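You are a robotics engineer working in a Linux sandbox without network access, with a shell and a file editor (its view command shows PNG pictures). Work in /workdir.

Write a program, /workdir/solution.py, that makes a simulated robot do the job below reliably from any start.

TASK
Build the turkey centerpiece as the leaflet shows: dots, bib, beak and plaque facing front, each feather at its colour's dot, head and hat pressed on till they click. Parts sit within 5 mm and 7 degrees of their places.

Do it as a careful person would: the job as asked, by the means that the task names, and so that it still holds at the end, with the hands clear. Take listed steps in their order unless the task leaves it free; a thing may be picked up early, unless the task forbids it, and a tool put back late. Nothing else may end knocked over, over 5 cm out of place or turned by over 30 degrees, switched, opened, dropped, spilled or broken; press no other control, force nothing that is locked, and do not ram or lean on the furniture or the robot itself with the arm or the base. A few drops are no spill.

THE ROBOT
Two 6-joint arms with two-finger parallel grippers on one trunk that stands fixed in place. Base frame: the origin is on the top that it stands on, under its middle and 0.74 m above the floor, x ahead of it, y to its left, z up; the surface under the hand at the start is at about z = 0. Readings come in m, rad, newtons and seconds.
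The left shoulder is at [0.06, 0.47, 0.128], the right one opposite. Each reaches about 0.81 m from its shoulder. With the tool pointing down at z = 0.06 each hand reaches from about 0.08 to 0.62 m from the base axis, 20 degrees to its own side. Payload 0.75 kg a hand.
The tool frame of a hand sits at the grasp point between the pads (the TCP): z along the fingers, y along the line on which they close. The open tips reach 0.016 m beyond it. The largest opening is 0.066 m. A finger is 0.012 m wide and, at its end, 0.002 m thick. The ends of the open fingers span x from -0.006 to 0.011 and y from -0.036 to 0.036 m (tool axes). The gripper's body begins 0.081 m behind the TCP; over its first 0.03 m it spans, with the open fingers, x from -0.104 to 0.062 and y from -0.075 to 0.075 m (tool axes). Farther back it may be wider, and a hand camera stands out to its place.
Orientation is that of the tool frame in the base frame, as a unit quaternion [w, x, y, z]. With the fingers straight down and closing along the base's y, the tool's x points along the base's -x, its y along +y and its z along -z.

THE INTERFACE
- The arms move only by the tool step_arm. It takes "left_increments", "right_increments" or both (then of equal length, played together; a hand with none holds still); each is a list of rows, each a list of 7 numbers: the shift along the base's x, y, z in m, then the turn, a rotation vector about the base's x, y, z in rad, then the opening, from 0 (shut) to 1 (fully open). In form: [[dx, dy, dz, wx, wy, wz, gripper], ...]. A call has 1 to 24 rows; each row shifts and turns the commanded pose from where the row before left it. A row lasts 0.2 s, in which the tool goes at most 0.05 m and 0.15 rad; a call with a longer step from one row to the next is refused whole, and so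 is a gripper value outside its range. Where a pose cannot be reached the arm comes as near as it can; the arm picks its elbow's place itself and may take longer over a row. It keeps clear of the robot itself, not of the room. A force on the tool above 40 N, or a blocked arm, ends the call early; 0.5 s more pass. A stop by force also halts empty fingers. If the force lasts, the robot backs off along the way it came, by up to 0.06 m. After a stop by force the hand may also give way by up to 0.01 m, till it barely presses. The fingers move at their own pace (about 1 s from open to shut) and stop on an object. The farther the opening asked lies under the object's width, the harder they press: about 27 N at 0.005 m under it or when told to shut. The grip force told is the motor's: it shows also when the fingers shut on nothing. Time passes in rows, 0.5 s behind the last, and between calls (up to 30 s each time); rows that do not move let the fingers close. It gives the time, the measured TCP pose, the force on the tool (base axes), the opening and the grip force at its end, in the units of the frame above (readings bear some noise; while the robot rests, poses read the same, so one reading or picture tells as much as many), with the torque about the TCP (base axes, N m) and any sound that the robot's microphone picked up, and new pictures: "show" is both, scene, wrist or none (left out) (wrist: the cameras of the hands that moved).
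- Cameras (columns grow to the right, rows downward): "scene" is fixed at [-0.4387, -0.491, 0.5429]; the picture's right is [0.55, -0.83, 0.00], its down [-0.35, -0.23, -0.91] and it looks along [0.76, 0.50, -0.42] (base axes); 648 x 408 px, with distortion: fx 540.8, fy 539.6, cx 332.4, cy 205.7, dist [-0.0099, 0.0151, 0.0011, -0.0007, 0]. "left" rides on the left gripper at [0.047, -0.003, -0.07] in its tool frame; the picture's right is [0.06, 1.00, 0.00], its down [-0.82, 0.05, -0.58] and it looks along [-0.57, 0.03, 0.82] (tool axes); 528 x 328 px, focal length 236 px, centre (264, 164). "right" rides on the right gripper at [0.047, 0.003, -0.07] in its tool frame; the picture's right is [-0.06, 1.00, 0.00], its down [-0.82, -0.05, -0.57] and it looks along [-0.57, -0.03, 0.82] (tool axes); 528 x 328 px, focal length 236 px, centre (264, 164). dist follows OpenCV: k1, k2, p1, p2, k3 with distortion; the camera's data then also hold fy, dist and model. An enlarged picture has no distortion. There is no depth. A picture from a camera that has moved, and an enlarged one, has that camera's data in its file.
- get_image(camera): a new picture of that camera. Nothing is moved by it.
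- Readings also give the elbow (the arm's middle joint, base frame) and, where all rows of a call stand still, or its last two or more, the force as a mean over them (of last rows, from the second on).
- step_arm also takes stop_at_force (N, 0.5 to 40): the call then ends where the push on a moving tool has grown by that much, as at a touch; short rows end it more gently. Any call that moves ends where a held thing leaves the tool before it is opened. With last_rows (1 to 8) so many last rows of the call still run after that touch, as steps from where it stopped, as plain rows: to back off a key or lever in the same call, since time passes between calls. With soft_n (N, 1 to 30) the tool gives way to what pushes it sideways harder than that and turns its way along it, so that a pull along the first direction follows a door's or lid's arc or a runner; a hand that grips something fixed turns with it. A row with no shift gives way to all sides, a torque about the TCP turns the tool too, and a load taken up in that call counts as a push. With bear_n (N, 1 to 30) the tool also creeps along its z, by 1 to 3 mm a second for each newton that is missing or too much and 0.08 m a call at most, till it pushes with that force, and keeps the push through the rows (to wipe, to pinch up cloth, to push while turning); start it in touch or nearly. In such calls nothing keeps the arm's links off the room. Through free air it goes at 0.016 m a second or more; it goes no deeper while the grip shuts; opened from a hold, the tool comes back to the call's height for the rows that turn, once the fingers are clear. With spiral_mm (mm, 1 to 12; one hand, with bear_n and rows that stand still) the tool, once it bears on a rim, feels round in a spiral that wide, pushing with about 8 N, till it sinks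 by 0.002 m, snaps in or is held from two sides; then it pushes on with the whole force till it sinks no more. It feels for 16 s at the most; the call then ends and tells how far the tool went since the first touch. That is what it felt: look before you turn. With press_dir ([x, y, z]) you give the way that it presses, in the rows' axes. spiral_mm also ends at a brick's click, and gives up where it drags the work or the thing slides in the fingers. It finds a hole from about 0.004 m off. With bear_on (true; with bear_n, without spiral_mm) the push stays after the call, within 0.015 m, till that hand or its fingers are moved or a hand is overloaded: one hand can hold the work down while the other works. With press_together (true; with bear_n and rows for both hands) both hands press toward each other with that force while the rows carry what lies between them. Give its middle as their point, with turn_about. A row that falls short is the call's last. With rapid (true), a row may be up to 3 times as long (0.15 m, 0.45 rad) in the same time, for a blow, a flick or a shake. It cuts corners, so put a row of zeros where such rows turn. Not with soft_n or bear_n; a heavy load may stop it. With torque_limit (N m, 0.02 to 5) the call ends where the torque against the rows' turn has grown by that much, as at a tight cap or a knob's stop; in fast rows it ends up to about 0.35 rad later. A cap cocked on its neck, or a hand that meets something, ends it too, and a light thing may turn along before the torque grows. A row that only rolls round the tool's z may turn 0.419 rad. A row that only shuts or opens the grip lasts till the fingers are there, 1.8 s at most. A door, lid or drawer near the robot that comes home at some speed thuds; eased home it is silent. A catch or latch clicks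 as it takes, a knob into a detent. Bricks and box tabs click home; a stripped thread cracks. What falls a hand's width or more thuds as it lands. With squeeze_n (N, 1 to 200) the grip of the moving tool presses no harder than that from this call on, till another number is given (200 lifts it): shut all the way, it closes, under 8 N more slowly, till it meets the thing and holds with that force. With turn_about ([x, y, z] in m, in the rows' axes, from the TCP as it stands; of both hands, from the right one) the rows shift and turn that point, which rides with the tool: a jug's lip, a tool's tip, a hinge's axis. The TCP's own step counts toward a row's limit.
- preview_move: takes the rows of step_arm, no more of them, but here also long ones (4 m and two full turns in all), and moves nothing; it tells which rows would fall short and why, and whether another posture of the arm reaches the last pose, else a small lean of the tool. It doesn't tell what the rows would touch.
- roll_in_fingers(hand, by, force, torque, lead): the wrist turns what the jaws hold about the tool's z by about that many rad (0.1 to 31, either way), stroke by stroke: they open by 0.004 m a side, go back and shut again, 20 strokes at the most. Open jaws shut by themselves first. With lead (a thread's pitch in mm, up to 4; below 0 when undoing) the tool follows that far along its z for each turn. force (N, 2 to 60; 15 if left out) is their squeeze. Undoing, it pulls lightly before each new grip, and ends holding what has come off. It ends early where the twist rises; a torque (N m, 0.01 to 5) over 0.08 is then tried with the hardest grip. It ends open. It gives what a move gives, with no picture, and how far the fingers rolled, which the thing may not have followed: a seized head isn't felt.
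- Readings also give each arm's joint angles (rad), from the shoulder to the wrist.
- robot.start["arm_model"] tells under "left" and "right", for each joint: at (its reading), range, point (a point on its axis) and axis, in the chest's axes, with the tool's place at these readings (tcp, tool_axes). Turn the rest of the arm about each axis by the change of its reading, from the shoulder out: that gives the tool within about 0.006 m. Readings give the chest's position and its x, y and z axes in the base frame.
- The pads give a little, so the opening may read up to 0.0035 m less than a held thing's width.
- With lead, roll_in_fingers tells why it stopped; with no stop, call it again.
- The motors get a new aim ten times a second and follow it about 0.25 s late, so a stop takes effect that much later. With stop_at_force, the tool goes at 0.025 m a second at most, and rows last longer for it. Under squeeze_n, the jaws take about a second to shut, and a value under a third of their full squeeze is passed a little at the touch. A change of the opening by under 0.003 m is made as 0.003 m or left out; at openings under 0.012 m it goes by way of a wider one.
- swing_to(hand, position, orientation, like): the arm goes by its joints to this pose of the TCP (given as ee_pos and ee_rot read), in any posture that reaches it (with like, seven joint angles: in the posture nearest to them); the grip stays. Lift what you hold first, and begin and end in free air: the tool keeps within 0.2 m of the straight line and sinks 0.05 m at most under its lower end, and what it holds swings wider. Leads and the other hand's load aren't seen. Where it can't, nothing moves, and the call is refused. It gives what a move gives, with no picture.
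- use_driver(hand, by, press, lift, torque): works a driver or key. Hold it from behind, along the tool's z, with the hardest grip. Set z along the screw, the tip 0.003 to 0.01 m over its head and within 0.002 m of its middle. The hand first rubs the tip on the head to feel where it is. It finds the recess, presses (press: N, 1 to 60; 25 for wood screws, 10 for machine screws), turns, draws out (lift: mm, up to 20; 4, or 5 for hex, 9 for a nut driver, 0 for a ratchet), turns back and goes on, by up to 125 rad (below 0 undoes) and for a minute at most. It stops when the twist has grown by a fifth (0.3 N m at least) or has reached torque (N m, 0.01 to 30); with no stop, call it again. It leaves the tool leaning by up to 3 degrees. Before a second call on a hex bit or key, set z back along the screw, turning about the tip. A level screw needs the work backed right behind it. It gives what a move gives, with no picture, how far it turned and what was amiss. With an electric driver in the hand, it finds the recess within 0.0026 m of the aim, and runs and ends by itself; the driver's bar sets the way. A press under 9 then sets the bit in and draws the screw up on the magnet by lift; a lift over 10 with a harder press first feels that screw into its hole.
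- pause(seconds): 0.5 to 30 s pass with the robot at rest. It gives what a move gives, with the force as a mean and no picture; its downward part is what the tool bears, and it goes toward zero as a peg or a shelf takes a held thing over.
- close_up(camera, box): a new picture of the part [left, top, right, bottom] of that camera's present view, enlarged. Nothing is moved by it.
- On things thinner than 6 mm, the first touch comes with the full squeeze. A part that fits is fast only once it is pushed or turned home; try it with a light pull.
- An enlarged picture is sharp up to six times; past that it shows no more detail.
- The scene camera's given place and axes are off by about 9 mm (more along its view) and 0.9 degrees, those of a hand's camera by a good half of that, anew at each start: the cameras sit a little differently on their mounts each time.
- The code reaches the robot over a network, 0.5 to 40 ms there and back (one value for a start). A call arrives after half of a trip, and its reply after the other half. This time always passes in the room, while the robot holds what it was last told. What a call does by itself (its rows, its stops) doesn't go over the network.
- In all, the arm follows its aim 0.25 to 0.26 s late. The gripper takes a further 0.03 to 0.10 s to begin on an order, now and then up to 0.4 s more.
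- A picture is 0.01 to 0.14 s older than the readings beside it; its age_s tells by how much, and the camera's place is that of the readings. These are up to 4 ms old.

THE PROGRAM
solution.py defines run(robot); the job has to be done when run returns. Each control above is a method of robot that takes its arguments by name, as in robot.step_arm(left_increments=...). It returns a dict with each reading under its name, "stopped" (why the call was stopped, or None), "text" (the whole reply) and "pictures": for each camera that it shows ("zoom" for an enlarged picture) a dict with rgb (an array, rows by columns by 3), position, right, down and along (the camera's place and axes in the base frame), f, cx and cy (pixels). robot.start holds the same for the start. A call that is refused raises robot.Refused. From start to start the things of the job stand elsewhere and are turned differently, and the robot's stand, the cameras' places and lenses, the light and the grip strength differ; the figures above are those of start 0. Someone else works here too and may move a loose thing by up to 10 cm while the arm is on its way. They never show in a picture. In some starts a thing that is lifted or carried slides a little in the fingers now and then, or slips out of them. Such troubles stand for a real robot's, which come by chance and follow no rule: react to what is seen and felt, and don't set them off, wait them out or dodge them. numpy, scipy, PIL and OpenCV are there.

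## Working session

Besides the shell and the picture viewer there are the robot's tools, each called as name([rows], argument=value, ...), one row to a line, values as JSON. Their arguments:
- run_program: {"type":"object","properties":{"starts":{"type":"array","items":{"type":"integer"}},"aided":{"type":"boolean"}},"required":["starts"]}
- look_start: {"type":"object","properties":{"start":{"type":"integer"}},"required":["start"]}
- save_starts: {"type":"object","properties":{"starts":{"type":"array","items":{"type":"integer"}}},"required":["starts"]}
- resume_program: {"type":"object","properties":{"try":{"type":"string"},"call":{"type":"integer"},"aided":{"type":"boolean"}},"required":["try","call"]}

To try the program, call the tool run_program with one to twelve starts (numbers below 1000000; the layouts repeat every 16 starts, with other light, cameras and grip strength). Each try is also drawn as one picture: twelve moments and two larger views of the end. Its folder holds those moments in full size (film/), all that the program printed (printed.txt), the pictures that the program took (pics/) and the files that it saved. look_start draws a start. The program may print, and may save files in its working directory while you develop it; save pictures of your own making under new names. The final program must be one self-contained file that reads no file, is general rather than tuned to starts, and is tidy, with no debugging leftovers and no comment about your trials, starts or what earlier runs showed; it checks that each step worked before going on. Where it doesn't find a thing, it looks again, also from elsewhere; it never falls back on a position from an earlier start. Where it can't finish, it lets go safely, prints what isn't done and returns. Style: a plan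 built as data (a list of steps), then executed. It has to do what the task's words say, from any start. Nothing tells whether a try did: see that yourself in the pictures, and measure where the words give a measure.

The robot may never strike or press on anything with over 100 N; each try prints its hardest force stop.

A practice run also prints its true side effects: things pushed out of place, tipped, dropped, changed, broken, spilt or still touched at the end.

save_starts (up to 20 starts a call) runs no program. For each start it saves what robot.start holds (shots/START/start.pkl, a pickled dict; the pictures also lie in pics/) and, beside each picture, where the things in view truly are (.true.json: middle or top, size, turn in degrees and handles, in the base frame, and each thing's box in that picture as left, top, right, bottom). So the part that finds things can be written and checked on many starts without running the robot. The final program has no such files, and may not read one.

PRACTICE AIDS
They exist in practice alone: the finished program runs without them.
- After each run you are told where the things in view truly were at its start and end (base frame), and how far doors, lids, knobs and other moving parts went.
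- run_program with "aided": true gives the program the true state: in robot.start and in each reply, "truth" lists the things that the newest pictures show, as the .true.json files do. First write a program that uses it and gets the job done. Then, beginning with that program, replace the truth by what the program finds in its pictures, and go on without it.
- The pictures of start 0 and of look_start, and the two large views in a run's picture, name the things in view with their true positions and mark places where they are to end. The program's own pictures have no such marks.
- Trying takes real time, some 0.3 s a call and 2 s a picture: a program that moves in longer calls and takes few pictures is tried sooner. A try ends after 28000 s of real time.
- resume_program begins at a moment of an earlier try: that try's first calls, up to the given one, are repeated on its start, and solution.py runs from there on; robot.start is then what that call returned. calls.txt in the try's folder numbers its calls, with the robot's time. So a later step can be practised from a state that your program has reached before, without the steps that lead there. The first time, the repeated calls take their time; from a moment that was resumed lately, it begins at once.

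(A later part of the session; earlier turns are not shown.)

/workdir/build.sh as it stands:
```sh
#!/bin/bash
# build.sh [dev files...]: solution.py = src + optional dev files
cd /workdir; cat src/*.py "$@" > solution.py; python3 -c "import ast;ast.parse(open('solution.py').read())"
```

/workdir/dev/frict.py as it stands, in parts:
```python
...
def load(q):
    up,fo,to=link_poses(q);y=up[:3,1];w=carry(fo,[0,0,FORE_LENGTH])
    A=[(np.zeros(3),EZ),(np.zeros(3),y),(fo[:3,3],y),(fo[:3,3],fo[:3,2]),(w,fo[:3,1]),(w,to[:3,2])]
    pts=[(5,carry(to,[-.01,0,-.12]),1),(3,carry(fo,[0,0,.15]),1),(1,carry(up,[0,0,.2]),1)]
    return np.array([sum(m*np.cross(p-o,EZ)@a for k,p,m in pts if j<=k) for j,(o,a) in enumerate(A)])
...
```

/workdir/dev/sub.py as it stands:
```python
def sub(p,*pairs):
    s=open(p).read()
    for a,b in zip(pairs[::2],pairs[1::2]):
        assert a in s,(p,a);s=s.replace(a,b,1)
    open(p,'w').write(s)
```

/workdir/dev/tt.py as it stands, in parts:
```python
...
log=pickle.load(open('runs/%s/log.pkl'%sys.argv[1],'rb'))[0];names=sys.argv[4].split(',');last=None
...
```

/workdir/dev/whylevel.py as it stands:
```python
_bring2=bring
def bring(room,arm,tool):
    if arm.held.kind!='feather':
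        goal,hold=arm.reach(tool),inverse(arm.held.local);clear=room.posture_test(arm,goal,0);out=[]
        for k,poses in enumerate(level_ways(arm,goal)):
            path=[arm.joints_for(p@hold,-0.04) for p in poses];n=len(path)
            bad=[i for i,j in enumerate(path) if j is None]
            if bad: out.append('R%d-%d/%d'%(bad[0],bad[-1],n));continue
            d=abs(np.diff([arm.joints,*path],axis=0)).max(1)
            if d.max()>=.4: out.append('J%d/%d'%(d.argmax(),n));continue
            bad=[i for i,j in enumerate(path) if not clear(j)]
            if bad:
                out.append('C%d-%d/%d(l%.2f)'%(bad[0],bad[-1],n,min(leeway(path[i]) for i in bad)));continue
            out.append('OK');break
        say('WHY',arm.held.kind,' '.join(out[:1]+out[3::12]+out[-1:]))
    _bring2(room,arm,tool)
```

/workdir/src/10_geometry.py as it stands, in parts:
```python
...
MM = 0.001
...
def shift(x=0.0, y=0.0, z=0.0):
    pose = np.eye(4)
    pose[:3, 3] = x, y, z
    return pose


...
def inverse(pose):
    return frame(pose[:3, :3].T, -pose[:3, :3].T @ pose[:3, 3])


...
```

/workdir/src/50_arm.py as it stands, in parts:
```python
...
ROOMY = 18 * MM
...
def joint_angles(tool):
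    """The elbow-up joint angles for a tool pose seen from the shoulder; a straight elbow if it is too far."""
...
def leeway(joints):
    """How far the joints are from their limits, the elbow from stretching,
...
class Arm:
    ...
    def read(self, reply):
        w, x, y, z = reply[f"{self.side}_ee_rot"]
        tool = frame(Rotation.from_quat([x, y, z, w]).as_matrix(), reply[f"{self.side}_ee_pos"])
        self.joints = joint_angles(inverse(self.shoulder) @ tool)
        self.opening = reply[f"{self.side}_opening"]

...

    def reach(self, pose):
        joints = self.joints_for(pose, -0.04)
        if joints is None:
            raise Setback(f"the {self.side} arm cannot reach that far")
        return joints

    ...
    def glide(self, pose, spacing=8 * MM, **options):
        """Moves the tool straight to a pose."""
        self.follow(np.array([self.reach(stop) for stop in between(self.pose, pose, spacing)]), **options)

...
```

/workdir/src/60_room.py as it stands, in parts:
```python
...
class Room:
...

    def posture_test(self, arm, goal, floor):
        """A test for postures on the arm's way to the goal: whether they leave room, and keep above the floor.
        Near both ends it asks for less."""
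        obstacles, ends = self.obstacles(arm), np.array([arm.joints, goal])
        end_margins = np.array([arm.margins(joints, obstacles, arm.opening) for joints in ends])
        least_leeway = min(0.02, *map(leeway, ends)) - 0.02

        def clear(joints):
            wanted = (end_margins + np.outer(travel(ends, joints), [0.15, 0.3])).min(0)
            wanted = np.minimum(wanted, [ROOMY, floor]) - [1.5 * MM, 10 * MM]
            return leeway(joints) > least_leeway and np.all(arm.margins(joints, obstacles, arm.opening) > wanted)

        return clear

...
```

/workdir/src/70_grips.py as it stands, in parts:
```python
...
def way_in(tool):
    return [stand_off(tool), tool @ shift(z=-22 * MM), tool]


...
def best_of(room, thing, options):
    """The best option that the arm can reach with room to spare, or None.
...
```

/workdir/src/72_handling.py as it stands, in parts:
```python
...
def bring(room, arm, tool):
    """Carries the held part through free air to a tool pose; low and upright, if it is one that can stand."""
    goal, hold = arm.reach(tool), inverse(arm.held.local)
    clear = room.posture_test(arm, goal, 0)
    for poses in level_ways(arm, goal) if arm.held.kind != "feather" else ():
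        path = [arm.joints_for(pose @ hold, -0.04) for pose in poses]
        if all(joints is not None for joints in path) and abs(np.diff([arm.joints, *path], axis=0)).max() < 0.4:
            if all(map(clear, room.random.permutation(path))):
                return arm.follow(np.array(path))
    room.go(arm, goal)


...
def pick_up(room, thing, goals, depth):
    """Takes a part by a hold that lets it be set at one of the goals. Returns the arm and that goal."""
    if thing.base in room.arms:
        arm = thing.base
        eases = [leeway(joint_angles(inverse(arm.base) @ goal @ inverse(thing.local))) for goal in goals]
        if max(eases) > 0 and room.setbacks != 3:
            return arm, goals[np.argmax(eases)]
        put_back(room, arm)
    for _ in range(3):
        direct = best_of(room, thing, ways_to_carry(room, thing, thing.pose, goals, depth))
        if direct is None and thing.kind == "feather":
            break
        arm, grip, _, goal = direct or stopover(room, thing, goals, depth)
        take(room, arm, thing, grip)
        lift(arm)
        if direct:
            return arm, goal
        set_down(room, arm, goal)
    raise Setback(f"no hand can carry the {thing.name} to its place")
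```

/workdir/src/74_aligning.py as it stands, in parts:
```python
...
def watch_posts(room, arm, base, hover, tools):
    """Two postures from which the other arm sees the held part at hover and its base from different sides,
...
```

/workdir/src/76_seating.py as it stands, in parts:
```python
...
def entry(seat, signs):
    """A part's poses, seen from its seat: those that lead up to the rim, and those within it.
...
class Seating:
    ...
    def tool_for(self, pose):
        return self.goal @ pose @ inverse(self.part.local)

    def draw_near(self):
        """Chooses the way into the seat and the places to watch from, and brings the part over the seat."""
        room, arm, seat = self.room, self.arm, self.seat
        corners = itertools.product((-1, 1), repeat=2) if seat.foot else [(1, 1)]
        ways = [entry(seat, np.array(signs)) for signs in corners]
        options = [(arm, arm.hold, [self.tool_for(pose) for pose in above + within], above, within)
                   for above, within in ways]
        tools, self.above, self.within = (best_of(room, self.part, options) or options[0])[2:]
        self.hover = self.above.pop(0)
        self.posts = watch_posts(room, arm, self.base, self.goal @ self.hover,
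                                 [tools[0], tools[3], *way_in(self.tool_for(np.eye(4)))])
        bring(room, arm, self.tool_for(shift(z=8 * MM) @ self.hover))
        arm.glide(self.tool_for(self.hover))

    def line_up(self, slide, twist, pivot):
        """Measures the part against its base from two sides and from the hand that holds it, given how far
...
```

```bash
cd /workdir && python3 - <<'EOF'
exec(open('/workdir/dev/sub.py').read())
sub('src/76_seating.py','''        ways = [entry(seat, np.array(signs)) for signs in corners]
        options = [(arm, arm.hold, [self.tool_for(pose) for pose in above + within], above, within)
                   for above, within in ways]
        tools, self.above, self.within = (best_of(room, self.part, options) or options[0])[2:]
        self.hover = self.above.pop(0)
        self.posts = watch_posts(room, arm, self.base, self.goal @ self.hover,
                                 [tools[0], tools[3], *way_in(self.tool_for(np.eye(4)))])
        bring(room, arm, self.tool_for(shift(z=8 * MM) @ self.hover))
        arm.glide(self.tool_for(self.hover))
''','''        ways = [entry(seat, np.array(signs)) for signs in corners]
        options = [(arm, arm.hold, [self.tool_for(pose) for pose in above + within], above, within)
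                   for above, within in ways]
        easiest = max(options, key=lambda option: min(map(arm.ease, option[2])))
        tools, self.above, self.within = (best_of(room, self.part, options) or easiest)[2:]
        self.hover = self.above.pop(0)
        self.posts = watch_posts(room, arm, self.base, self.goal @ self.hover,
                                 [tools[0], tools[3], *way_in(self.tool_for(np.eye(4)))])
        bring(room, arm, self.tool_for(shift(z=8 * MM) @ self.hover))
        arm.glide(self.tool_for(self.hover))
''')
sub('src/50_arm.py','''    def reach(self, pose):''','''    def ease(self, pose):
        return leeway(joint_angles(inverse(self.base) @ pose) - self.zeros)

    def reach(self, pose):''')
sub('src/72_handling.py','''        eases = [leeway(joint_angles(inverse(arm.base) @ goal @ inverse(thing.local))) for goal in goals]''','''        eases = [arm.ease(goal @ inverse(thing.local)) for goal in goals]''',
'''    clear = room.posture_test(arm, goal, 0)''','''    clear = room.posture_test(arm, goal, 0, 13 * MM)''')
sub('src/60_room.py','''    def posture_test(self, arm, goal, floor):''','''    def posture_test(self, arm, goal, floor, roomy=ROOMY):''','''np.minimum(wanted, [ROOMY, floor])''','''np.minimum(wanted, [roomy, floor])''')
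EOF
./build.sh dev/hooks.py dev/full.py dev/whylevel.py && (echo 2; echo 3; echo 15; echo 1; echo 14; echo 0) | xargs -P2 -I{} sh -c 'python3 dev/fake.py {} > /tmp/fake_{}.out 2>&1'; for s in 0 1 2 3 14 15; do echo S$s; grep -h 'WHY body\|bring body\|took body\|SETB' /tmp/fake/$s/dev.txt | grep -v click | cut -c1-200; done
```

```text
S0
[340]  took body right lean 30 op 18.2
[341] WHY body R3-28/36 R4-30/39 R3-29/36 R5-31/39 C8-28/36(l0.21) R3-29/36 R3-30/36 R6-38/49 R7-32/45 C5-43/45(l-0.03) R7-35/45 R7-39/52 R7-38/55 R7-41/55
[343]  bring body n 36 z 50 tilt 13
S1
[336]  took body right lean 10 op 18.2
[337] WHY body OK OK
[339]  bring body n 28 z 50 tilt 0
[351]  took body right lean 30 op 18.2
[352] WHY body OK OK
[354]  bring body n 22 z 50 tilt 0
S2
[335]  took body right lean 20 op 18.2
[336] WHY body R12-16/35 R10-19/37 R8-21/35 R8-23/37 C24-28/35(l0.68) R7-24/35 R6-26/35 R9-34/47 C40-41/43(l0.71) C40-41/43(l0.71) R9-30/43 R12-21/50 R10-12/53 R10-38/53
[338]  bring body n 35 z 50 tilt 0
S3
[353]  took body left lean 0 op 18.2
[354] WHY body C0-13/16(l0.71) C0-14/18(l0.65) C0-13/16(l0.61) C0-6/18(l0.55) C0-13/16(l0.76) C0-13/16(l0.57) R6-10/16 R11-17/28 C0-14/24(l0.57) C0-17/24(l0.57) R11-14/24 C0-18/31(l0.41) C0-22/34(l0.4
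[356]  bring body n 30 z 180 tilt 27
S14
[329]  took body left lean 40 op 18.2
[330] WHY body R3-28/36 R4-30/40 R3-28/36 R5-30/40 R8-24/36 R5-24/36 R4-24/36 R7-36/50 R8-32/46 R8-33/46 R7-32/46 R8-39/54 R7-42/56 R8-41/56
[333]  bring body n 39 z 154 tilt 16
[344]  took body left lean 10 op 18.2
[345] WHY body R14-26/36 R13-28/39 C10-33/36(l0.46) C32-37/39(l0.54) R11-22/36 C9-33/36(l0.70) C6-33/36(l0.60) R6-9/49 C6-43/45(l-0.04) R8-32/45 C6-43/45(l-0.04) R7-34/52 R6-42/55 R6-13/55
[347]  bring body n 36 z 50 tilt 5
S15
[341]  took body right lean 10 op 18.2
[342] WHY body C28-29/35(l0.69) C35-35/38(l0.78) C28-29/35(l0.55) C35-35/38(l0.78) C26-29/35(l0.82) C16-29/35(l-0.00) R10-24/35 R14-35/48 C41-42/44(l0.76) C41-42/44(l0.76) R17-28/44 C48-49/51(l0.76) C
[344]  bring body n 35 z 49 tilt 0
```

```bash
cd /workdir && ./build.sh dev/hooks.py dev/full.py
```

```text
(no output)
```

run_program(starts=[36,7,34,31,46,48,49,51], aided=true)

```text
start 36: the program ran to its end; ended at 1476 s after 688 calls; force stops 0; side effects: none; picture: runs/028_start36/film.png
truly, at the start (base frame, m): turkey plinth middle [0.335, 0.112, 0.016], turned 172.0 degrees; tail fan middle [0.481, -0.148, 0.041], turned -102.0 degrees; purple feather middle [0.39, 0.432, 0.066], turned -54.0 degrees; red feather middle [0.335, 0.354, 0.066], turned -54.0 degrees; orange feather middle [0.262, 0.454, 0.066], turned -54.0 degrees; yellow feather middle [0.426, 0.382, 0.066], turned -54.0 degrees; green feather middle [0.371, 0.304, 0.066], turned -54.0 degrees; teal feather middle [0.353, 0.482, 0.066], turned -54.0 degrees; pink feather middle [0.298, 0.404, 0.066], turned -54.0 degrees; turkey body middle [0.062, -0.241, 0.045], turned 121.0 degrees; thanks plaque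 middle [0.18, -0.232, 0.018], turned -70.0 degrees; turkey head middle [0.416, -0.259, 0.021], turned -114.0 degrees; pilgrim hat middle [0.385, -0.401, 0.014], turned 175.0 degrees; feather holder middle [0.353, 0.405, 0.013], turned -54.0 degrees; turkey leaflet middle [0.646, 0.317, 0.133], turned -92.0 degrees
truly, at the end (base frame, m): turkey plinth middle [0.314, 0.056, 0.016], turned 33.0 degrees; tail fan middle [0.283, 0.103, 0.062], turned 33.0 degrees; purple feather middle [0.207, 0.054, 0.087], turned -147.0 degrees; red feather middle [0.226, 0.066, 0.115], turned -147.0 degrees; orange feather middle [0.252, 0.082, 0.133], turned -147.0 degrees; yellow feather middle [0.285, 0.104, 0.14], turned 33.0 degrees; green feather middle [0.315, 0.123, 0.133], turned 33.0 degrees; teal feather middle [0.341, 0.14, 0.115], turned 33.0 degrees; pink feather middle [0.359, 0.153, 0.087], turned 33.0 degrees; turkey body middle [0.315, 0.054, 0.066], turned 33.0 degrees; thanks plaque middle [0.347, 0.006, 0.039], turned 33.0 degrees; turkey head middle [0.318, 0.05, 0.126], turned 33.0 degrees; pilgrim hat middle [0.315, 0.054, 0.154], turned 100.0 degrees; feather holder middle [0.353, 0.406, 0.013], turned -54.0 degrees; turkey leaflet middle [0.646, 0.317, 0.133], turned -92.0 degrees
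Setback at 'stand the body in the plinth': the right arm was stopped: stopped in row 7 (right hand): the held thing left the tool; the commanded pose is now the measured one.
The turkey is built.
OK fan 0.5/0/0 yel 1.9/0/3 gre 2.3/0/3 ora 2.8/0/3 red 2.5/0/3 pur 2.5/0/3 tea 2.6/0/3 pin 2.3/0/3 bod 0.6/0/0 hea 0.4/0/0 hat 0.3/0/0 pla 0.5/0/0

start 7: the program ran to its end; ended at 1410 s after 632 calls; force stops 0; side effects: none; picture: runs/028_start7/film.png
truly, at the start (base frame, m): turkey plinth middle [0.359, 0.048, 0.016], turned 80.0 degrees; tail fan middle [0.485, -0.281, 0.041], turned -57.0 degrees; purple feather middle [0.326, 0.332, 0.066], turned -87.0 degrees; red feather middle [0.238, 0.296, 0.066], turned -87.0 degrees; orange feather middle [0.231, 0.419, 0.066], turned -87.0 degrees; yellow feather middle [0.329, 0.27, 0.066], turned -87.0 degrees; green feather middle [0.241, 0.234, 0.066], turned -87.0 degrees; teal feather middle [0.322, 0.394, 0.066], turned -87.0 degrees; pink feather middle [0.234, 0.357, 0.066], turned -87.0 degrees; thanks plaque middle [0.097, -0.174, 0.018], turned -94.0 degrees; turkey head middle [0.395, -0.252, 0.021], turned -8.0 degrees; pilgrim hat middle [0.313, -0.361, 0.014], turned -98.0 degrees; feather holder middle [0.281, 0.329, 0.013], turned -87.0 degrees; turkey leaflet middle [0.62, 0.316, 0.133], turned -88.0 degrees; yellow tempera bottle middle [0.685, -0.45, 0.071], turned 0.0 degrees; brown tempera bottle middle [0.705, -0.54, 0.071], turned 0.0 degrees
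truly, at the end (base frame, m): turkey plinth middle [0.318, 0.053, 0.016], turned 37.0 degrees; tail fan middle [0.284, 0.098, 0.062], turned 37.0 degrees; purple feather middle [0.211, 0.044, 0.087], turned -143.0 degrees; red feather middle [0.229, 0.057, 0.115], turned -143.0 degrees; orange feather middle [0.254, 0.075, 0.133], turned -143.0 degrees; yellow feather middle [0.286, 0.099, 0.14], turned 37.0 degrees; green feather middle [0.314, 0.121, 0.133], turned 37.0 degrees; teal feather middle [0.339, 0.139, 0.115], turned 37.0 degrees; pink feather middle [0.356, 0.153, 0.087], turned 37.0 degrees; turkey body middle [0.319, 0.051, 0.066], turned 37.0 degrees; thanks plaque middle [0.354, 0.006, 0.039], turned 37.0 degrees; turkey head middle [0.322, 0.047, 0.126], turned 37.0 degrees; pilgrim hat middle [0.319, 0.051, 0.154], turned 169.0 degrees; feather holder middle [0.28, 0.33, 0.013], turned -87.0 degrees; turkey leaflet middle [0.62, 0.316, 0.133], turned -88.0 degrees; yellow tempera bottle middle [0.685, -0.45, 0.071], turned 0.0 degrees
Setback at 'set the hat on': the hat is not where it was.
The turkey is built.
OK fan 0.4/0/0 yel 2.2/0/3 gre 2.8/0/3 ora 2.8/0/3 red 2.9/0/3 pur 2.7/0/3 tea 2.7/0/3 pin 2.4/0/3 bod 0.7/0/0 hea 0.6/0/0 hat 0.5/0/0 pla 0.9/0/0

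start 34: the program ran to its end; ended at 1520 s after 706 calls; force stops 0; side effects: none; picture: runs/028_start34/film.png
truly, at the start (base frame, m): turkey plinth middle [0.262, -0.075, 0.016], turned 177.0 degrees; tail fan middle [0.376, -0.269, 0.041], turned -85.0 degrees; purple feather middle [0.371, 0.201, 0.066], turned -118.0 degrees; red feather middle [0.277, 0.216, 0.066], turned -118.0 degrees; orange feather middle [0.336, 0.325, 0.066], turned -118.0 degrees; yellow feather middle [0.341, 0.146, 0.066], turned -118.0 degrees; green feather middle [0.247, 0.162, 0.066], turned -118.0 degrees; teal feather middle [0.4, 0.255, 0.066], turned -118.0 degrees; pink feather middle [0.306, 0.271, 0.066], turned -118.0 degrees; turkey body middle [0.524, -0.294, 0.045], turned 156.0 degrees; turkey head middle [0.265, -0.228, 0.021], turned -22.0 degrees; pilgrim hat middle [0.268, -0.367, 0.014], turned 84.0 degrees; feather holder middle [0.331, 0.222, 0.013], turned -118.0 degrees; turkey leaflet middle [0.621, 0.215, 0.133], turned -88.0 degrees
truly, at the end (base frame, m): turkey plinth middle [0.227, -0.025, 0.016], turned 19.0 degrees; tail fan middle [0.208, 0.028, 0.062], turned 20.0 degrees; purple feather middle [0.123, -0.003, 0.087], turned -160.0 degrees; red feather middle [0.144, 0.004, 0.115], turned -160.0 degrees; orange feather middle [0.173, 0.015, 0.133], turned -160.0 degrees; yellow feather middle [0.21, 0.028, 0.14], turned 20.0 degrees; green feather middle [0.243, 0.04, 0.133], turned -160.0 degrees; teal feather middle [0.272, 0.05, 0.115], turned 20.0 degrees; pink feather middle [0.293, 0.059, 0.087], turned 20.0 degrees; turkey body middle [0.228, -0.027, 0.066], turned 19.0 degrees; thanks plaque middle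 [0.247, -0.082, 0.039], turned 19.0 degrees; turkey head middle [0.229, -0.032, 0.126], turned 19.0 degrees; pilgrim hat middle [0.228, -0.027, 0.154], turned 177.0 degrees; yellow tempera bottle middle [0.685, -0.5, 0.071], turned 0.0 degrees
Setback at 'put the yellow feather in at its dot': the yellow feather does not go into its place.
The turkey is built.
OK fan 0.8/1/0 yel 1.3/1/3 gre 1.3/1/3 ora 3.1/1/3 red 3.6/1/3 pur 3.0/1/3 tea 1.2/1/3 pin 2.5/1/3 bod 0.6/0/0 hea 0.6/0/0 hat 0.4/0/0 pla 0.5/0/0

start 31: the program ran to its end; ended at 1397 s after 626 calls; force stops 0; side effects: none; picture: runs/028_start31/film.png
truly, at the start (base frame, m): turkey plinth middle [0.323, -0.11, 0.016], turned 49.0 degrees; tail fan middle [0.359, -0.391, 0.041], turned -96.0 degrees; purple feather middle [0.373, 0.255, 0.066], turned -55.0 degrees; red feather middle [0.317, 0.178, 0.066], turned -55.0 degrees; orange feather middle [0.246, 0.279, 0.066], turned -55.0 degrees; yellow feather middle [0.409, 0.204, 0.066], turned -55.0 degrees; green feather middle [0.353, 0.127, 0.066], turned -55.0 degrees; teal feather middle [0.338, 0.306, 0.066], turned -55.0 degrees; pink feather middle [0.282, 0.229, 0.066], turned -55.0 degrees; turkey body middle [0.493, -0.372, 0.045], turned 27.0 degrees; thanks plaque middle [0.185, -0.322, 0.018], turned -105.0 degrees; turkey head middle [0.262, -0.4, 0.021], turned -70.0 degrees; pilgrim hat middle [0.302, -0.512, 0.014], turned 167.0 degrees; feather holder middle [0.337, 0.229, 0.013], turned -55.0 degrees
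truly, at the end (base frame, m): turkey plinth middle [0.233, 0.011, 0.016], turned 22.0 degrees; tail fan middle [0.212, 0.063, 0.062], turned 22.0 degrees; purple feather middle [0.128, 0.029, 0.087], turned -158.0 degrees; red feather middle [0.148, 0.038, 0.115], turned 22.0 degrees; orange feather middle [0.177, 0.049, 0.133], turned -158.0 degrees; yellow feather middle [0.214, 0.064, 0.14], turned 22.0 degrees; green feather middle [0.247, 0.077, 0.133], turned 22.0 degrees; teal feather middle [0.275, 0.088, 0.115], turned 22.0 degrees; pink feather middle [0.296, 0.097, 0.087], turned 22.0 degrees; turkey body middle [0.234, 0.009, 0.066], turned 22.0 degrees; thanks plaque middle [0.256, -0.044, 0.039], turned 22.0 degrees; turkey head middle [0.235, 0.005, 0.126], turned 21.0 degrees; pilgrim hat middle [0.234, 0.009, 0.154], turned 111.0 degrees; yellow tempera bottle middle [0.685, -0.5, 0.071], turned 0.0 degrees
Setback at 'turn the plinth to where both hands reach it': the plinth is not where it was.
The turkey is built.
OK fan 0.1/0/0 yel 2.3/0/3 gre 2.7/0/3 ora 2.7/0/3 red 3.0/0/3 pur 2.2/0/3 tea 2.0/0/3 pin 2.2/0/3 bod 0.5/0/0 hea 0.8/-1/0 hat 0.3/0/0 pla 0.8/0/0

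start 46: the program ran to its end; ended at 1425 s after 641 calls; force stops 0; side effects: none; picture: runs/028_start46/film.png
truly, at the start (base frame, m): turkey plinth middle [0.242, 0.034, 0.016], turned 35.0 degrees; tail fan middle [0.469, -0.286, 0.041], turned -80.0 degrees; purple feather middle [0.423, 0.352, 0.066], turned -82.0 degrees; red feather middle [0.338, 0.309, 0.066], turned -82.0 degrees; orange feather middle [0.321, 0.432, 0.066], turned -82.0 degrees; yellow feather middle [0.432, 0.291, 0.066], turned -82.0 degrees; green feather middle [0.347, 0.248, 0.066], turned -82.0 degrees; teal feather middle [0.414, 0.414, 0.066], turned -82.0 degrees; pink feather middle [0.33, 0.37, 0.066], turned -82.0 degrees; turkey body middle [0.465, 0.097, 0.045], turned 55.0 degrees; thanks plaque middle [0.253, -0.287, 0.018], turned -117.0 degrees; turkey head middle [0.347, -0.186, 0.021], turned -80.0 degrees; pilgrim hat middle [0.407, -0.357, 0.014], turned -84.0 degrees; feather holder middle [0.379, 0.346, 0.013], turned -82.0 degrees; turkey leaflet middle [0.682, 0.333, 0.133], turned -84.0 degrees
truly, at the end (base frame, m): turkey plinth middle [0.311, 0.05, 0.016], turned 30.0 degrees; tail fan middle [0.282, 0.098, 0.062], turned 30.0 degrees; purple feather middle [0.203, 0.053, 0.087], turned -150.0 degrees; red feather middle [0.223, 0.065, 0.115], turned -150.0 degrees; orange feather middle [0.25, 0.079, 0.133], turned -150.0 degrees; yellow feather middle [0.284, 0.099, 0.14], turned 30.0 degrees; green feather middle [0.315, 0.117, 0.133], turned 30.0 degrees; teal feather middle [0.342, 0.132, 0.115], turned 30.0 degrees; pink feather middle [0.361, 0.144, 0.087], turned 30.0 degrees; turkey body middle [0.312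, 0.048, 0.066], turned 30.0 degrees; thanks plaque middle [0.342, -0.002, 0.039], turned 31.0 degrees; turkey head middle [0.314, 0.044, 0.126], turned 30.0 degrees; pilgrim hat middle [0.312, 0.048, 0.154], turned -50.0 degrees; feather holder middle [0.378, 0.346, 0.013], turned -82.0 degrees
The turkey is built.
OK fan 1.1/0/0 yel 1.2/0/3 gre 1.9/0/3 ora 3.3/0/3 red 3.0/0/3 pur 3.5/0/3 tea 2.1/0/3 pin 2.0/0/3 bod 0.5/0/0 hea 0.5/0/0 hat 0.3/0/0 pla 1.0/1/0

start 48: the program ran to its end; ended at 1346 s after 607 calls; force stops 0; side effects: none; picture: runs/028_start48/film.png
truly, at the start (base frame, m): turkey plinth middle [0.206, 0.073, 0.016], turned 35.0 degrees; tail fan middle [0.428, -0.274, 0.041], turned -85.0 degrees; purple feather middle [0.451, 0.388, 0.066], turned -106.0 degrees; red feather middle [0.356, 0.384, 0.066], turned -106.0 degrees; orange feather middle [0.391, 0.503, 0.066], turned -106.0 degrees; yellow feather middle [0.434, 0.329, 0.066], turned -106.0 degrees; green feather middle [0.339, 0.324, 0.066], turned -106.0 degrees; teal feather middle [0.469, 0.448, 0.066], turned -106.0 degrees; pink feather middle [0.373, 0.443, 0.066], turned -106.0 degrees; turkey body middle [0.488, -0.025, 0.045], turned -89.0 degrees; thanks plaque middle [0.203, -0.305, 0.018], turned 108.0 degrees; turkey head middle [0.321, -0.241, 0.021], turned -143.0 degrees; pilgrim hat middle [0.455, -0.403, 0.014], turned 169.0 degrees; feather holder middle [0.408, 0.401, 0.013], turned -106.0 degrees; turkey leaflet middle [0.682, 0.276, 0.133], turned -99.0 degrees
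truly, at the end (base frame, m): turkey plinth middle [0.311, 0.053, 0.016], turned 31.0 degrees; tail fan middle [0.281, 0.1, 0.062], turned 31.0 degrees; purple feather middle [0.203, 0.053, 0.087], turned 31.0 degrees; red feather middle [0.223, 0.064, 0.115], turned -149.0 degrees; orange feather middle [0.249, 0.08, 0.133], turned -149.0 degrees; yellow feather middle [0.283, 0.101, 0.14], turned 31.0 degrees; green feather middle [0.313, 0.12, 0.133], turned 31.0 degrees; teal feather middle [0.34, 0.135, 0.115], turned 31.0 degrees; pink feather middle [0.358, 0.148, 0.087], turned 31.0 degrees; turkey body middle [0.312, 0.052, 0.066], turned 31.0 degrees; thanks plaque middle [0.342, 0.002, 0.039], turned 31.0 degrees; turkey head middle [0.314, 0.048, 0.126], turned 31.0 degrees; pilgrim hat middle [0.312, 0.052, 0.154], turned 50.0 degrees; feather holder middle [0.408, 0.401, 0.013], turned -106.0 degrees
The turkey is built.
OK fan 1.5/0/0 yel 1.0/0/3 gre 1.3/0/3 ora 4.3/0/3 red 4.1/0/3 pur 4.0/0/3 tea 1.5/0/3 pin 1.8/0/3 bod 1.1/0/0 hea 1.1/0/0 hat 0.7/0/0 pla 0.4/0/0

start 49: the program ran to its end; ended at 1476 s after 695 calls; force stops 0; side effects: none; picture: runs/028_start49/film.png
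truly, at the start (base frame, m): turkey plinth middle [0.353, 0.12, 0.016], turned -122.0 degrees; tail fan middle [0.411, -0.227, 0.041], turned -81.0 degrees; purple feather middle [0.322, 0.404, 0.066], turned -83.0 degrees; red feather middle [0.236, 0.362, 0.066], turned -83.0 degrees; orange feather middle [0.217, 0.479, 0.066], turned -83.0 degrees; yellow feather middle [0.329, 0.342, 0.066], turned -83.0 degrees; green feather middle [0.243, 0.301, 0.066], turned -83.0 degrees; teal feather middle [0.315, 0.465, 0.066], turned -83.0 degrees; pink feather middle [0.229, 0.424, 0.066], turned -83.0 degrees; turkey body middle [0.468, -0.095, 0.045], turned -152.0 degrees; thanks plaque middle [0.234, -0.115, 0.018], turned -124.0 degrees; turkey head middle [0.325, -0.114, 0.021], turned -76.0 degrees; pilgrim hat middle [0.308, -0.264, 0.014], turned -33.0 degrees; turkey leaflet middle [0.636, 0.509, 0.133], turned -81.0 degrees; feather holder middle [0.277, 0.398, 0.013], turned -83.0 degrees; yellow tempera bottle middle [0.735, -0.35, 0.071], turned 0.0 degrees
truly, at the end (base frame, m): turkey plinth middle [0.339, 0.071, 0.016], turned 33.0 degrees; tail fan middle [0.309, 0.118, 0.062], turned 33.0 degrees; purple feather middle [0.303, -0.021, 0.097], turned -154.0 degrees; red feather middle [0.24, 0.049, 0.097], turned -155.0 degrees; orange feather middle [0.177, 0.452, 0.004], turned 6.0 degrees; yellow feather middle [0.311, 0.12, 0.14], turned 33.0 degrees; green feather middle [0.34, 0.14, 0.133], turned 33.0 degrees; teal feather middle [0.354, 0.003, 0.097], turned -154.0 degrees; pink feather middle [0.291, 0.073, 0.097], turned -154.0 degrees; turkey body middle [0.468, -0.095, 0.045], turned -152.0 degrees; thanks plaque middle [0.249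, -0.126, 0.006], turned -125.0 degrees; turkey head middle [0.325, -0.114, 0.021], turned -76.0 degrees; pilgrim hat middle [0.308, -0.264, 0.014], turned -33.0 degrees; turkey leaflet middle [0.636, 0.509, 0.133], turned -81.0 degrees
Setback at 'put the orange feather in at its dot': the orange feather does not go into its place.
Setback at 'put the orange feather in at its dot': the plinth is not where it was.
Setback at 'put the orange feather in at its dot': the plinth is nowhere to be seen.
Setback at 'put the orange feather in at its dot': the plinth is nowhere to be seen.
Setback at 'put the orange feather in at its dot': the plinth is nowhere to be seen.
Setback at 'put the orange feather in at its dot': the plinth is nowhere to be seen.
Not done: put the orange feather in at its dot; put the red feather in at its dot; put the purple feather in at its dot; put the teal feather in at its dot; put the pink feather in at its dot; stand the body in the plinth; set the head on; press the head home; set the hat on; press the hat home; stand the plaque in the plinth; look the turkey over
BAD fan 0.5/0/0 yel 3.3/0/3 gre 3.6/0/3 **ora 389.7/-27/70 **red 40.2/-8/-31 **pur 114.2/-7/-54 **tea 152.3/-7/-31 **pin 131.3/-7/-54 **bod 209.0/175/0 **hea 208.6/-109/0 **hat 362.9/0/0 **pla 194.0/-158/90

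start 51: the program ran to its end; ended at 1368 s after 624 calls; force stops 0; side effects: none; picture: runs/028_start51/film.png
truly, at the start (base frame, m): turkey plinth middle [0.385, -0.014, 0.016], turned -147.0 degrees; tail fan middle [0.484, -0.274, 0.041], turned -53.0 degrees; purple feather middle [0.335, 0.385, 0.066], turned -88.0 degrees; red feather middle [0.246, 0.351, 0.066], turned -88.0 degrees; orange feather middle [0.242, 0.475, 0.066], turned -88.0 degrees; yellow feather middle [0.337, 0.323, 0.066], turned -88.0 degrees; green feather middle [0.248, 0.289, 0.066], turned -88.0 degrees; teal feather middle [0.333, 0.447, 0.066], turned -88.0 degrees; pink feather middle [0.244, 0.413, 0.066], turned -88.0 degrees; turkey body middle [0.127, 0.042, 0.045], turned 53.0 degrees; thanks plaque middle [0.224, -0.174, 0.018], turned -85.0 degrees; turkey head middle [0.27, -0.331, 0.021], turned -95.0 degrees; pilgrim hat middle [0.383, -0.369, 0.014], turned -119.0 degrees; feather holder middle [0.29, 0.384, 0.013], turned -88.0 degrees; turkey leaflet middle [0.537, 0.367, 0.133], turned -90.0 degrees; yellow tempera bottle middle [0.735, -0.4, 0.071], turned 0.0 degrees
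truly, at the end (base frame, m): turkey plinth middle [0.308, 0.049, 0.016], turned 26.0 degrees; tail fan middle [0.283, 0.099, 0.062], turned 26.0 degrees; purple feather middle [0.202, 0.059, 0.087], turned 26.0 degrees; red feather middle [0.222, 0.069, 0.115], turned -154.0 degrees; orange feather middle [0.249, 0.082, 0.133], turned 26.0 degrees; yellow feather middle [0.282, 0.098, 0.14], turned 26.0 degrees; green feather middle [0.317, 0.115, 0.133], turned 26.0 degrees; teal feather middle [0.344, 0.129, 0.115], turned 26.0 degrees; pink feather middle [0.365, 0.139, 0.087], turned -154.0 degrees; turkey body middle [0.309, 0.047, 0.066], turned 26.0 degrees; thanks plaque middle [0.335, -0.005, 0.039], turned 26.0 degrees; turkey head middle [0.311, 0.042, 0.126], turned 26.0 degrees; pilgrim hat middle [0.309, 0.046, 0.154], turned 37.0 degrees; turkey leaflet middle [0.537, 0.367, 0.133], turned -90.0 degrees; feather holder middle [0.29, 0.384, 0.013], turned -88.0 degrees
The turkey is built.
OK fan 0.6/0/0 yel 2.0/0/2 gre 2.1/0/3 ora 3.6/0/3 red 2.7/0/3 pur 2.5/0/3 tea 1.6/0/3 pin 2.3/0/3 bod 0.5/0/0 hea 0.8/0/0 hat 1.2/0/0 pla 0.7/0/0
```

```bash
cd /workdir && grep -n -A42 '== put the orange' runs/028_start49/dev.txt | cut -c1-170 | head -60
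```

```text
56:[273] == put the orange feather in at its dot t 594 cpu 31
57-[278]    recheck sup 0.88 [ 1.7  0.8  0.5 -0.7 -2.2 -3.1]
58-[280]    recheck sup 0.85 [ 4.1 -0.1  1.2 -0.7 -1.  -3.5]
59-[282]  took orange feather left lean 10 op 7.6
60-[290]    cmp r sup 0.49 0.20 0.21 [0. 0. 0. 0. 0. 0.] UNCOUNTED
61-[294]    cmp r sup 0.28 0.22 0.63 [0. 0. 0. 0. 0. 0.] UNCOUNTED
62-[295]    cmp l sup 0.38 0.45 0.43 [0. 0. 0. 0. 0. 0.] UNCOUNTED
63-[296]    plinth sup 0.89 [-0.2  1.6 -0.1]
64-[298]    cmp r sup 0.26 0.63 0.67 [-22.    2.4  -1.1   5.8  16.    5.1] UNCOUNTED
65-[302]    cmp r sup 0.46 0.48 0.63 [-10.6   3.6   3.1  -4.1  10.8  -0.3] UNCOUNTED
66-[303]    cmp l sup 0.21 0.65 0.70 [ 0.3 -1.2  1.   0.4 -0.2  0.1] UNCOUNTED
67-[304]    plinth sup 0.91 [-1.  -1.3 -0.1]
68-[305]    cmp r sup 0.46 0.66 0.66 [-0.8  2.   3.6 -0.6  0.3  0.3] 
69-[309]    cmp r sup 0.32 0.67 0.63 [ 0.2 -0.9  0.5 -0.1 -0.1 -0.6] UNCOUNTED
70-[310]    cmp l sup 0.18 0.65 0.65 [ 0.1 -0.7  0.4  0.3 -0.1 -0. ] UNCOUNTED
71-[311]    plinth sup 0.89 [0.5 2.  0.2]
72-[312]    cmp r sup 0.88 0.55 0.55 [-0.4  0.2  0.5  5.   0.9  0. ] UNCOUNTED
73-[316]    cmp r sup 0.90 0.71 [ 0.4  0.2  3.2 -0.1 -1.3 -0.3] 
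74-[321]    cmp r sup 0.95 0.79 [-0.6  0.1 -0.8 -1.6 -0.1  0.1] 
75-[321]  examine fan [-0.5  0.3  2.9  3.2 -0.5 -0.2] fan [309, 120, 62] y32.0 t0
76-[321] !! SETBACK in do : the orange feather does not go into its place
77-[332]    cmp r sup 0.58 0.21 0.24 [0. 0. 0. 0. 0. 0.] UNCOUNTED
78-[336]    cmp r sup 0.32 0.23 0.23 [0. 0. 0. 0. 0. 0.] UNCOUNTED
79-[337]    cmp l sup 0.28 0.34 0.34 [0. 0. 0. 0. 0. 0.] UNCOUNTED
80-[338]    plinth sup 0.27 [-0.  -2.9  0.4]
81-[338] !! SETBACK in do : the plinth is not where it was
82-[353]  identify plinth [0.34 0.07] False sup 0.30
83-[371]  identify plinth [0.36 0.09] False sup 0.31
84-[377]  identify plinth [0.24 0.03] False sup 0.17
85-[385]  identify plinth [0.3  0.15] False sup 0.28
86-[393]  identify plinth [0.23 0.11] False sup 0.17
87-[410]  identify plinth [0.3  0.23] False sup 0.36
88-[416]  identify plinth [0.38 0.17] False sup 0.22
89-[423]  identify plinth [0.32 0.02] False sup 0.26
90-[430]  identify plinth [ 0.27 -0.05] False sup 0.22
91-[443]  identify plinth [0.34 0.07] False sup 0.33
92-[459]  identify plinth [0.24 0.03] False sup 0.33
93-[465]  identify plinth [0.34 0.07] False sup 0.25
94-[473]  identify plinth [0.31 0.15] False sup 0.18
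95-[479]  identify plinth [0.23 0.11] False sup 0.15
96-[493]  identify plinth [ 0.31 -0.01] False sup 0.27
97-[500]  identify plinth [ 0.25 -0.06] False sup 0.11
98-[506]  identify plinth [0.39 0.14] False sup 0.30
```

View /workdir/runs/028_start49/film.png

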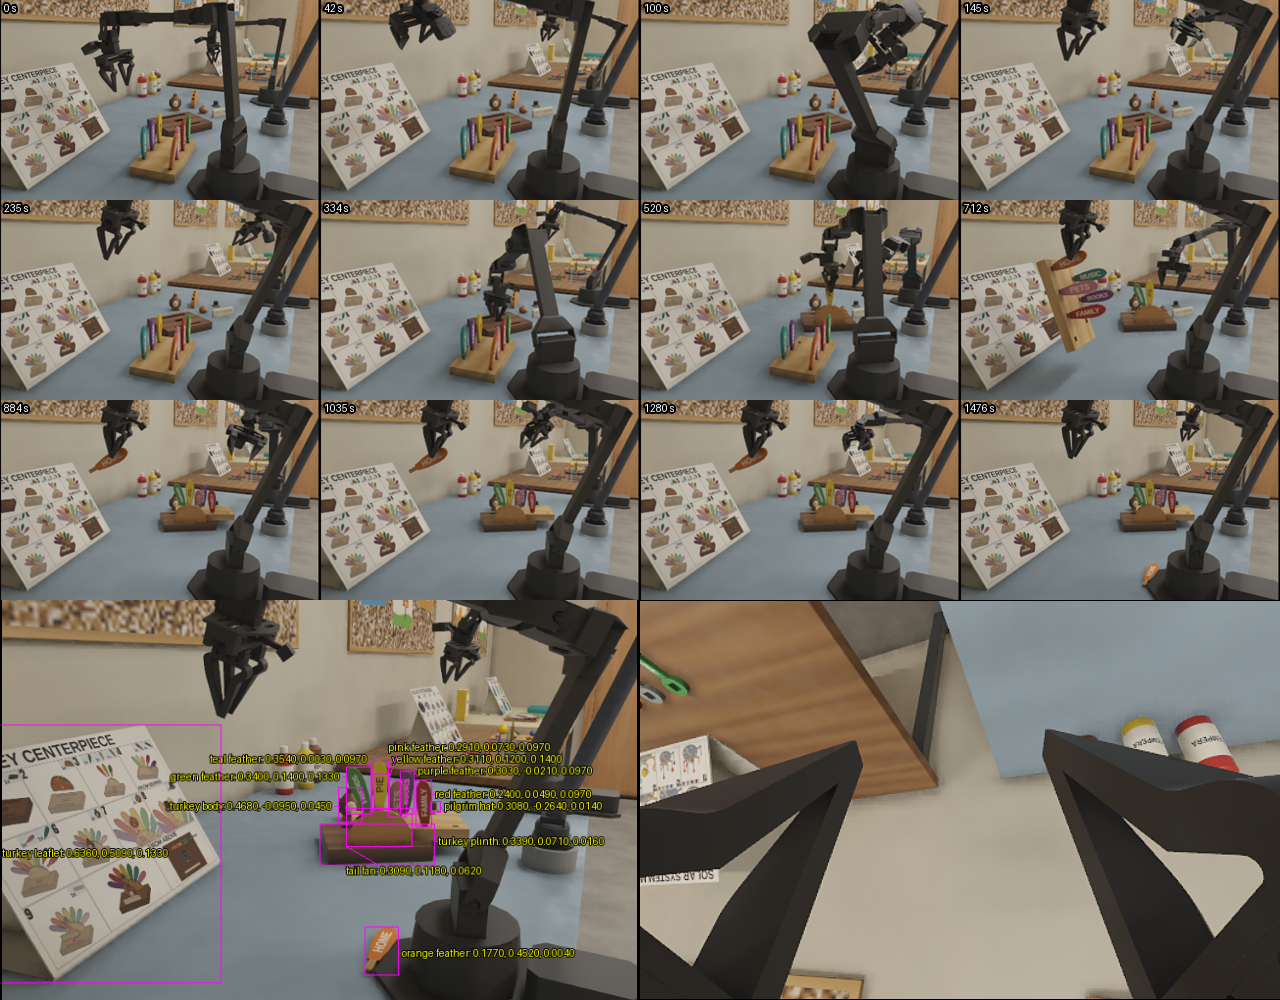

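```bash
cd /workdir && cat dev/tt.py; cat dev/show.py; python3 - <<'EOF'
import pickle,numpy as np
np.set_printoptions(precision=1,suppress=True,linewidth=200)
L,T=pickle.load(open('runs/028_start49/log.pkl','rb'))
for i in range(275,291):
    n,a,r=L[i]
    s=''
    if 'left_ee_pos' in r: s='%s F %s T %s op %.1f %s'%(np.array(r['left_ee_pos'])*1000,np.array(r['left_ft_force']),np.array(r['left_torque']),r['left_opening']*1000,r.get('heard') or '')
    rows=a.get('left_increments') or a.get('right_increments')
    print(i+1,n,list(a)[0][:5],len(rows) if rows else '',s,[(t['name'][:8],[round(1000*x,1) for x in t['centre']],t['yaw'],t['tilt']) for t in r.get('truth') or [] if t['name'] in('orange feather','feather holder')])
EOF
ls runs/028_start49/pics | sed -n '1,400p' | grep -E '^(27[5-9]|28|290)' | head
```

```text
# tt.py RUN a b names : truth of things through calls a..b
import pickle,sys
log=pickle.load(open('runs/%s/log.pkl'%sys.argv[1],'rb'))[0];names=sys.argv[4].split(',');last=None
for i,(n,a,r) in enumerate(log,1):
    if int(sys.argv[2])<=i<=int(sys.argv[3]):
        s=' | '.join('%s %s y%s t%s'%(k,[round(1000*x) for x in t['centre']],t['yaw'],t['tilt']) for k in names for t in r.get('truth') or [] if k in t['name'])
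        if s!=last or r.get('heard') or r.get('stopped'): print(i,n[:5],*[k[0] for k in a if 'incr' in k],s,r.get('heard') or '',r.get('stopped') or '')
        last=s
# show.py RUN calls [scale]: pictures with the prior (red) and fitted (green) edges
exec(open('/workdir/dev/core.py').read())
S=all_shapes();ims=[];lab=[]
for run,calls in zip(sys.argv[1::2],sys.argv[2::2]):
  V={v.rec['call']:v for v in load_views(run if '/' in run else 'runs/'+run)}
  for c in calls.split(','):
    raw=c.endswith('r');v=V[int(c.rstrip('r'))];im=plain(v);im=np.clip(im*(140/max(np.percentile(im,80),60)),0,255).astype(np.uint8)
    for n,p,cov,fp,fc,sup,cnt in ([] if raw else v.rec['fits'][-3:]):
        oth=arm_parts(v.rec)+[(S[m],P) for m,P in v.rec['things'].items() if m!=n]
        im=draw(v,[(S[n],fp)],oth,im)
    ims.append(im);lab.append('%s %s '%(c,v.rec['side'][0])+' '.join('%.2f'%f[5] for f in v.rec['fits'][-3:]))
sheet(ims,'/workdir/pics/a.png',cols=3,scale=1,labels=lab)
276 step_arm left_ 24 [267.1 405.4 189.6] F [ 3.7 -2.7  2.1] T [-0.   0.1 -0. ] op 22.9  [('orange f', [217.0, 479.0, 65.0], -83.0, 9), ('feather ', [277.0, 398.0, 13.0], -83.0, 0)]
277 step_arm left_ 9 [224.  471.9 158.9] F [ 2.1 -1.1  1.3] T [0.1 0.1 0.1] op 22.9  [('orange f', [217.0, 479.0, 65.0], -83.0, 9), ('feather ', [277.0, 398.0, 13.0], -83.0, 0)]
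278 close_up camer   [('orange f', [217.0, 479.0, 65.0], -83.0, 9), ('feather ', [277.0, 398.0, 13.0], -83.0, 0)]
279 step_arm left_ 9 [219.6 480.9 119.6] F [ 1.  -1.2  1. ] T [0.1 0.  0.1] op 22.9  [('orange f', [217.0, 479.0, 65.0], -83.0, 9), ('feather ', [277.0, 398.0, 13.0], -83.0, 0)]
280 close_up camer   [('orange f', [217.0, 479.0, 65.0], -83.0, 9), ('feather ', [277.0, 398.0, 13.0], -83.0, 0)]
281 step_arm left_ 6 [222.5 488.1  98.4] F [0.7 0.1 1.1] T [0.1 0.1 0. ] op 22.9  [('orange f', [217.0, 479.0, 65.0], -83.0, 9), ('feather ', [277.0, 398.0, 13.0], -83.0, 0)]
282 step_arm left_ 3 [222.5 488.6  98.6] F [1.7 1.3 0.2] T [-0.   0.2  0.2] op 7.6  [('orange f', [218.0, 480.0, 66.0], -86.0, 8), ('feather ', [277.0, 398.0, 13.0], -83.0, 0)]
283 step_arm left_ 9 [215.3 487.2 139.9] F [-1.4  2.3 -4.6] T [-0.1  0.1 -0. ] op 7.1  [('orange f', [210.0, 477.0, 107.0], -88.0, 8), ('feather ', [267.0, 396.0, 35.0], -85.0, 11)]
284 step_arm left_ 24 [285.5 305.6 307. ] F [ -2.5   3.7 -10.8] T [ 0.  -0.3  0.1] op 7.1  [('orange f', [287.0, 309.0, 274.0], 146.0, 40), ('feather ', [254.0, 300.0, 155.0], 143.0, 49)]
285 step_arm left_ 24 [247.7  77.6 227.4] F [-4.7  1.8  5.5] T [ 0.  -0.1  0.3] op 6.9  [('orange f', [247.0, 87.0, 199.0], 32.0, 20), ('feather ', [269.0, 167.0, 117.0], 42.0, 17)]
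286 step_arm left_ 3 [248.5  76.1 208.6] F [-3.8  0.   5.8] T [ 0.4 -0.   0.3] op 7.1  [('orange f', [250.0, 89.0, 181.0], 35.0, 11), ('feather ', [280.0, 177.0, 113.0], 42.0, 7)]
287 step_arm left_ 6 [246.5  73.1 201.9] F [-8.1  0.1  7.4] T [0.2 0.2 0.5] op 8.4  [('orange f', [248.0, 86.0, 174.0], 38.0, 9), ('feather ', [280.0, 177.0, 113.0], 42.0, 4)]
288 step_arm right 24 [249.   74.5 201.3] F [-7.3 -0.8  8.7] T [0.3 0.3 0.5] op 8.4  [('orange f', [250.0, 88.0, 174.0], 39.0, 9), ('feather ', [283.0, 179.0, 113.0], 42.0, 4)]
289 step_arm right 10 [249.9  74.9 201.3] F [-6.8 -1.1  8.4] T [0.3 0.3 0.6] op 8.4  [('orange f', [251.0, 88.0, 174.0], 39.0, 9), ('feather ', [283.0, 180.0, 113.0], 42.0, 4)]
290 close_up camer   [('orange f', [251.0, 88.0, 174.0], 39.0, 9), ('feather ', [283.0, 180.0, 113.0], 42.0, 4)]
291 step_arm right 24 [251.6  76.  201. ] F [-7.1  1.6  7.7] T [0.2 0.2 0.5] op 8.4  [('orange f', [253.0, 89.0, 174.0], 39.0, 8), ('feather ', [285.0, 181.0, 113.0], 42.0, 4)]
283_zoom.json
283_zoom.png
284_zoom.json
284_zoom.png
290_zoom.json
290_zoom.png
```

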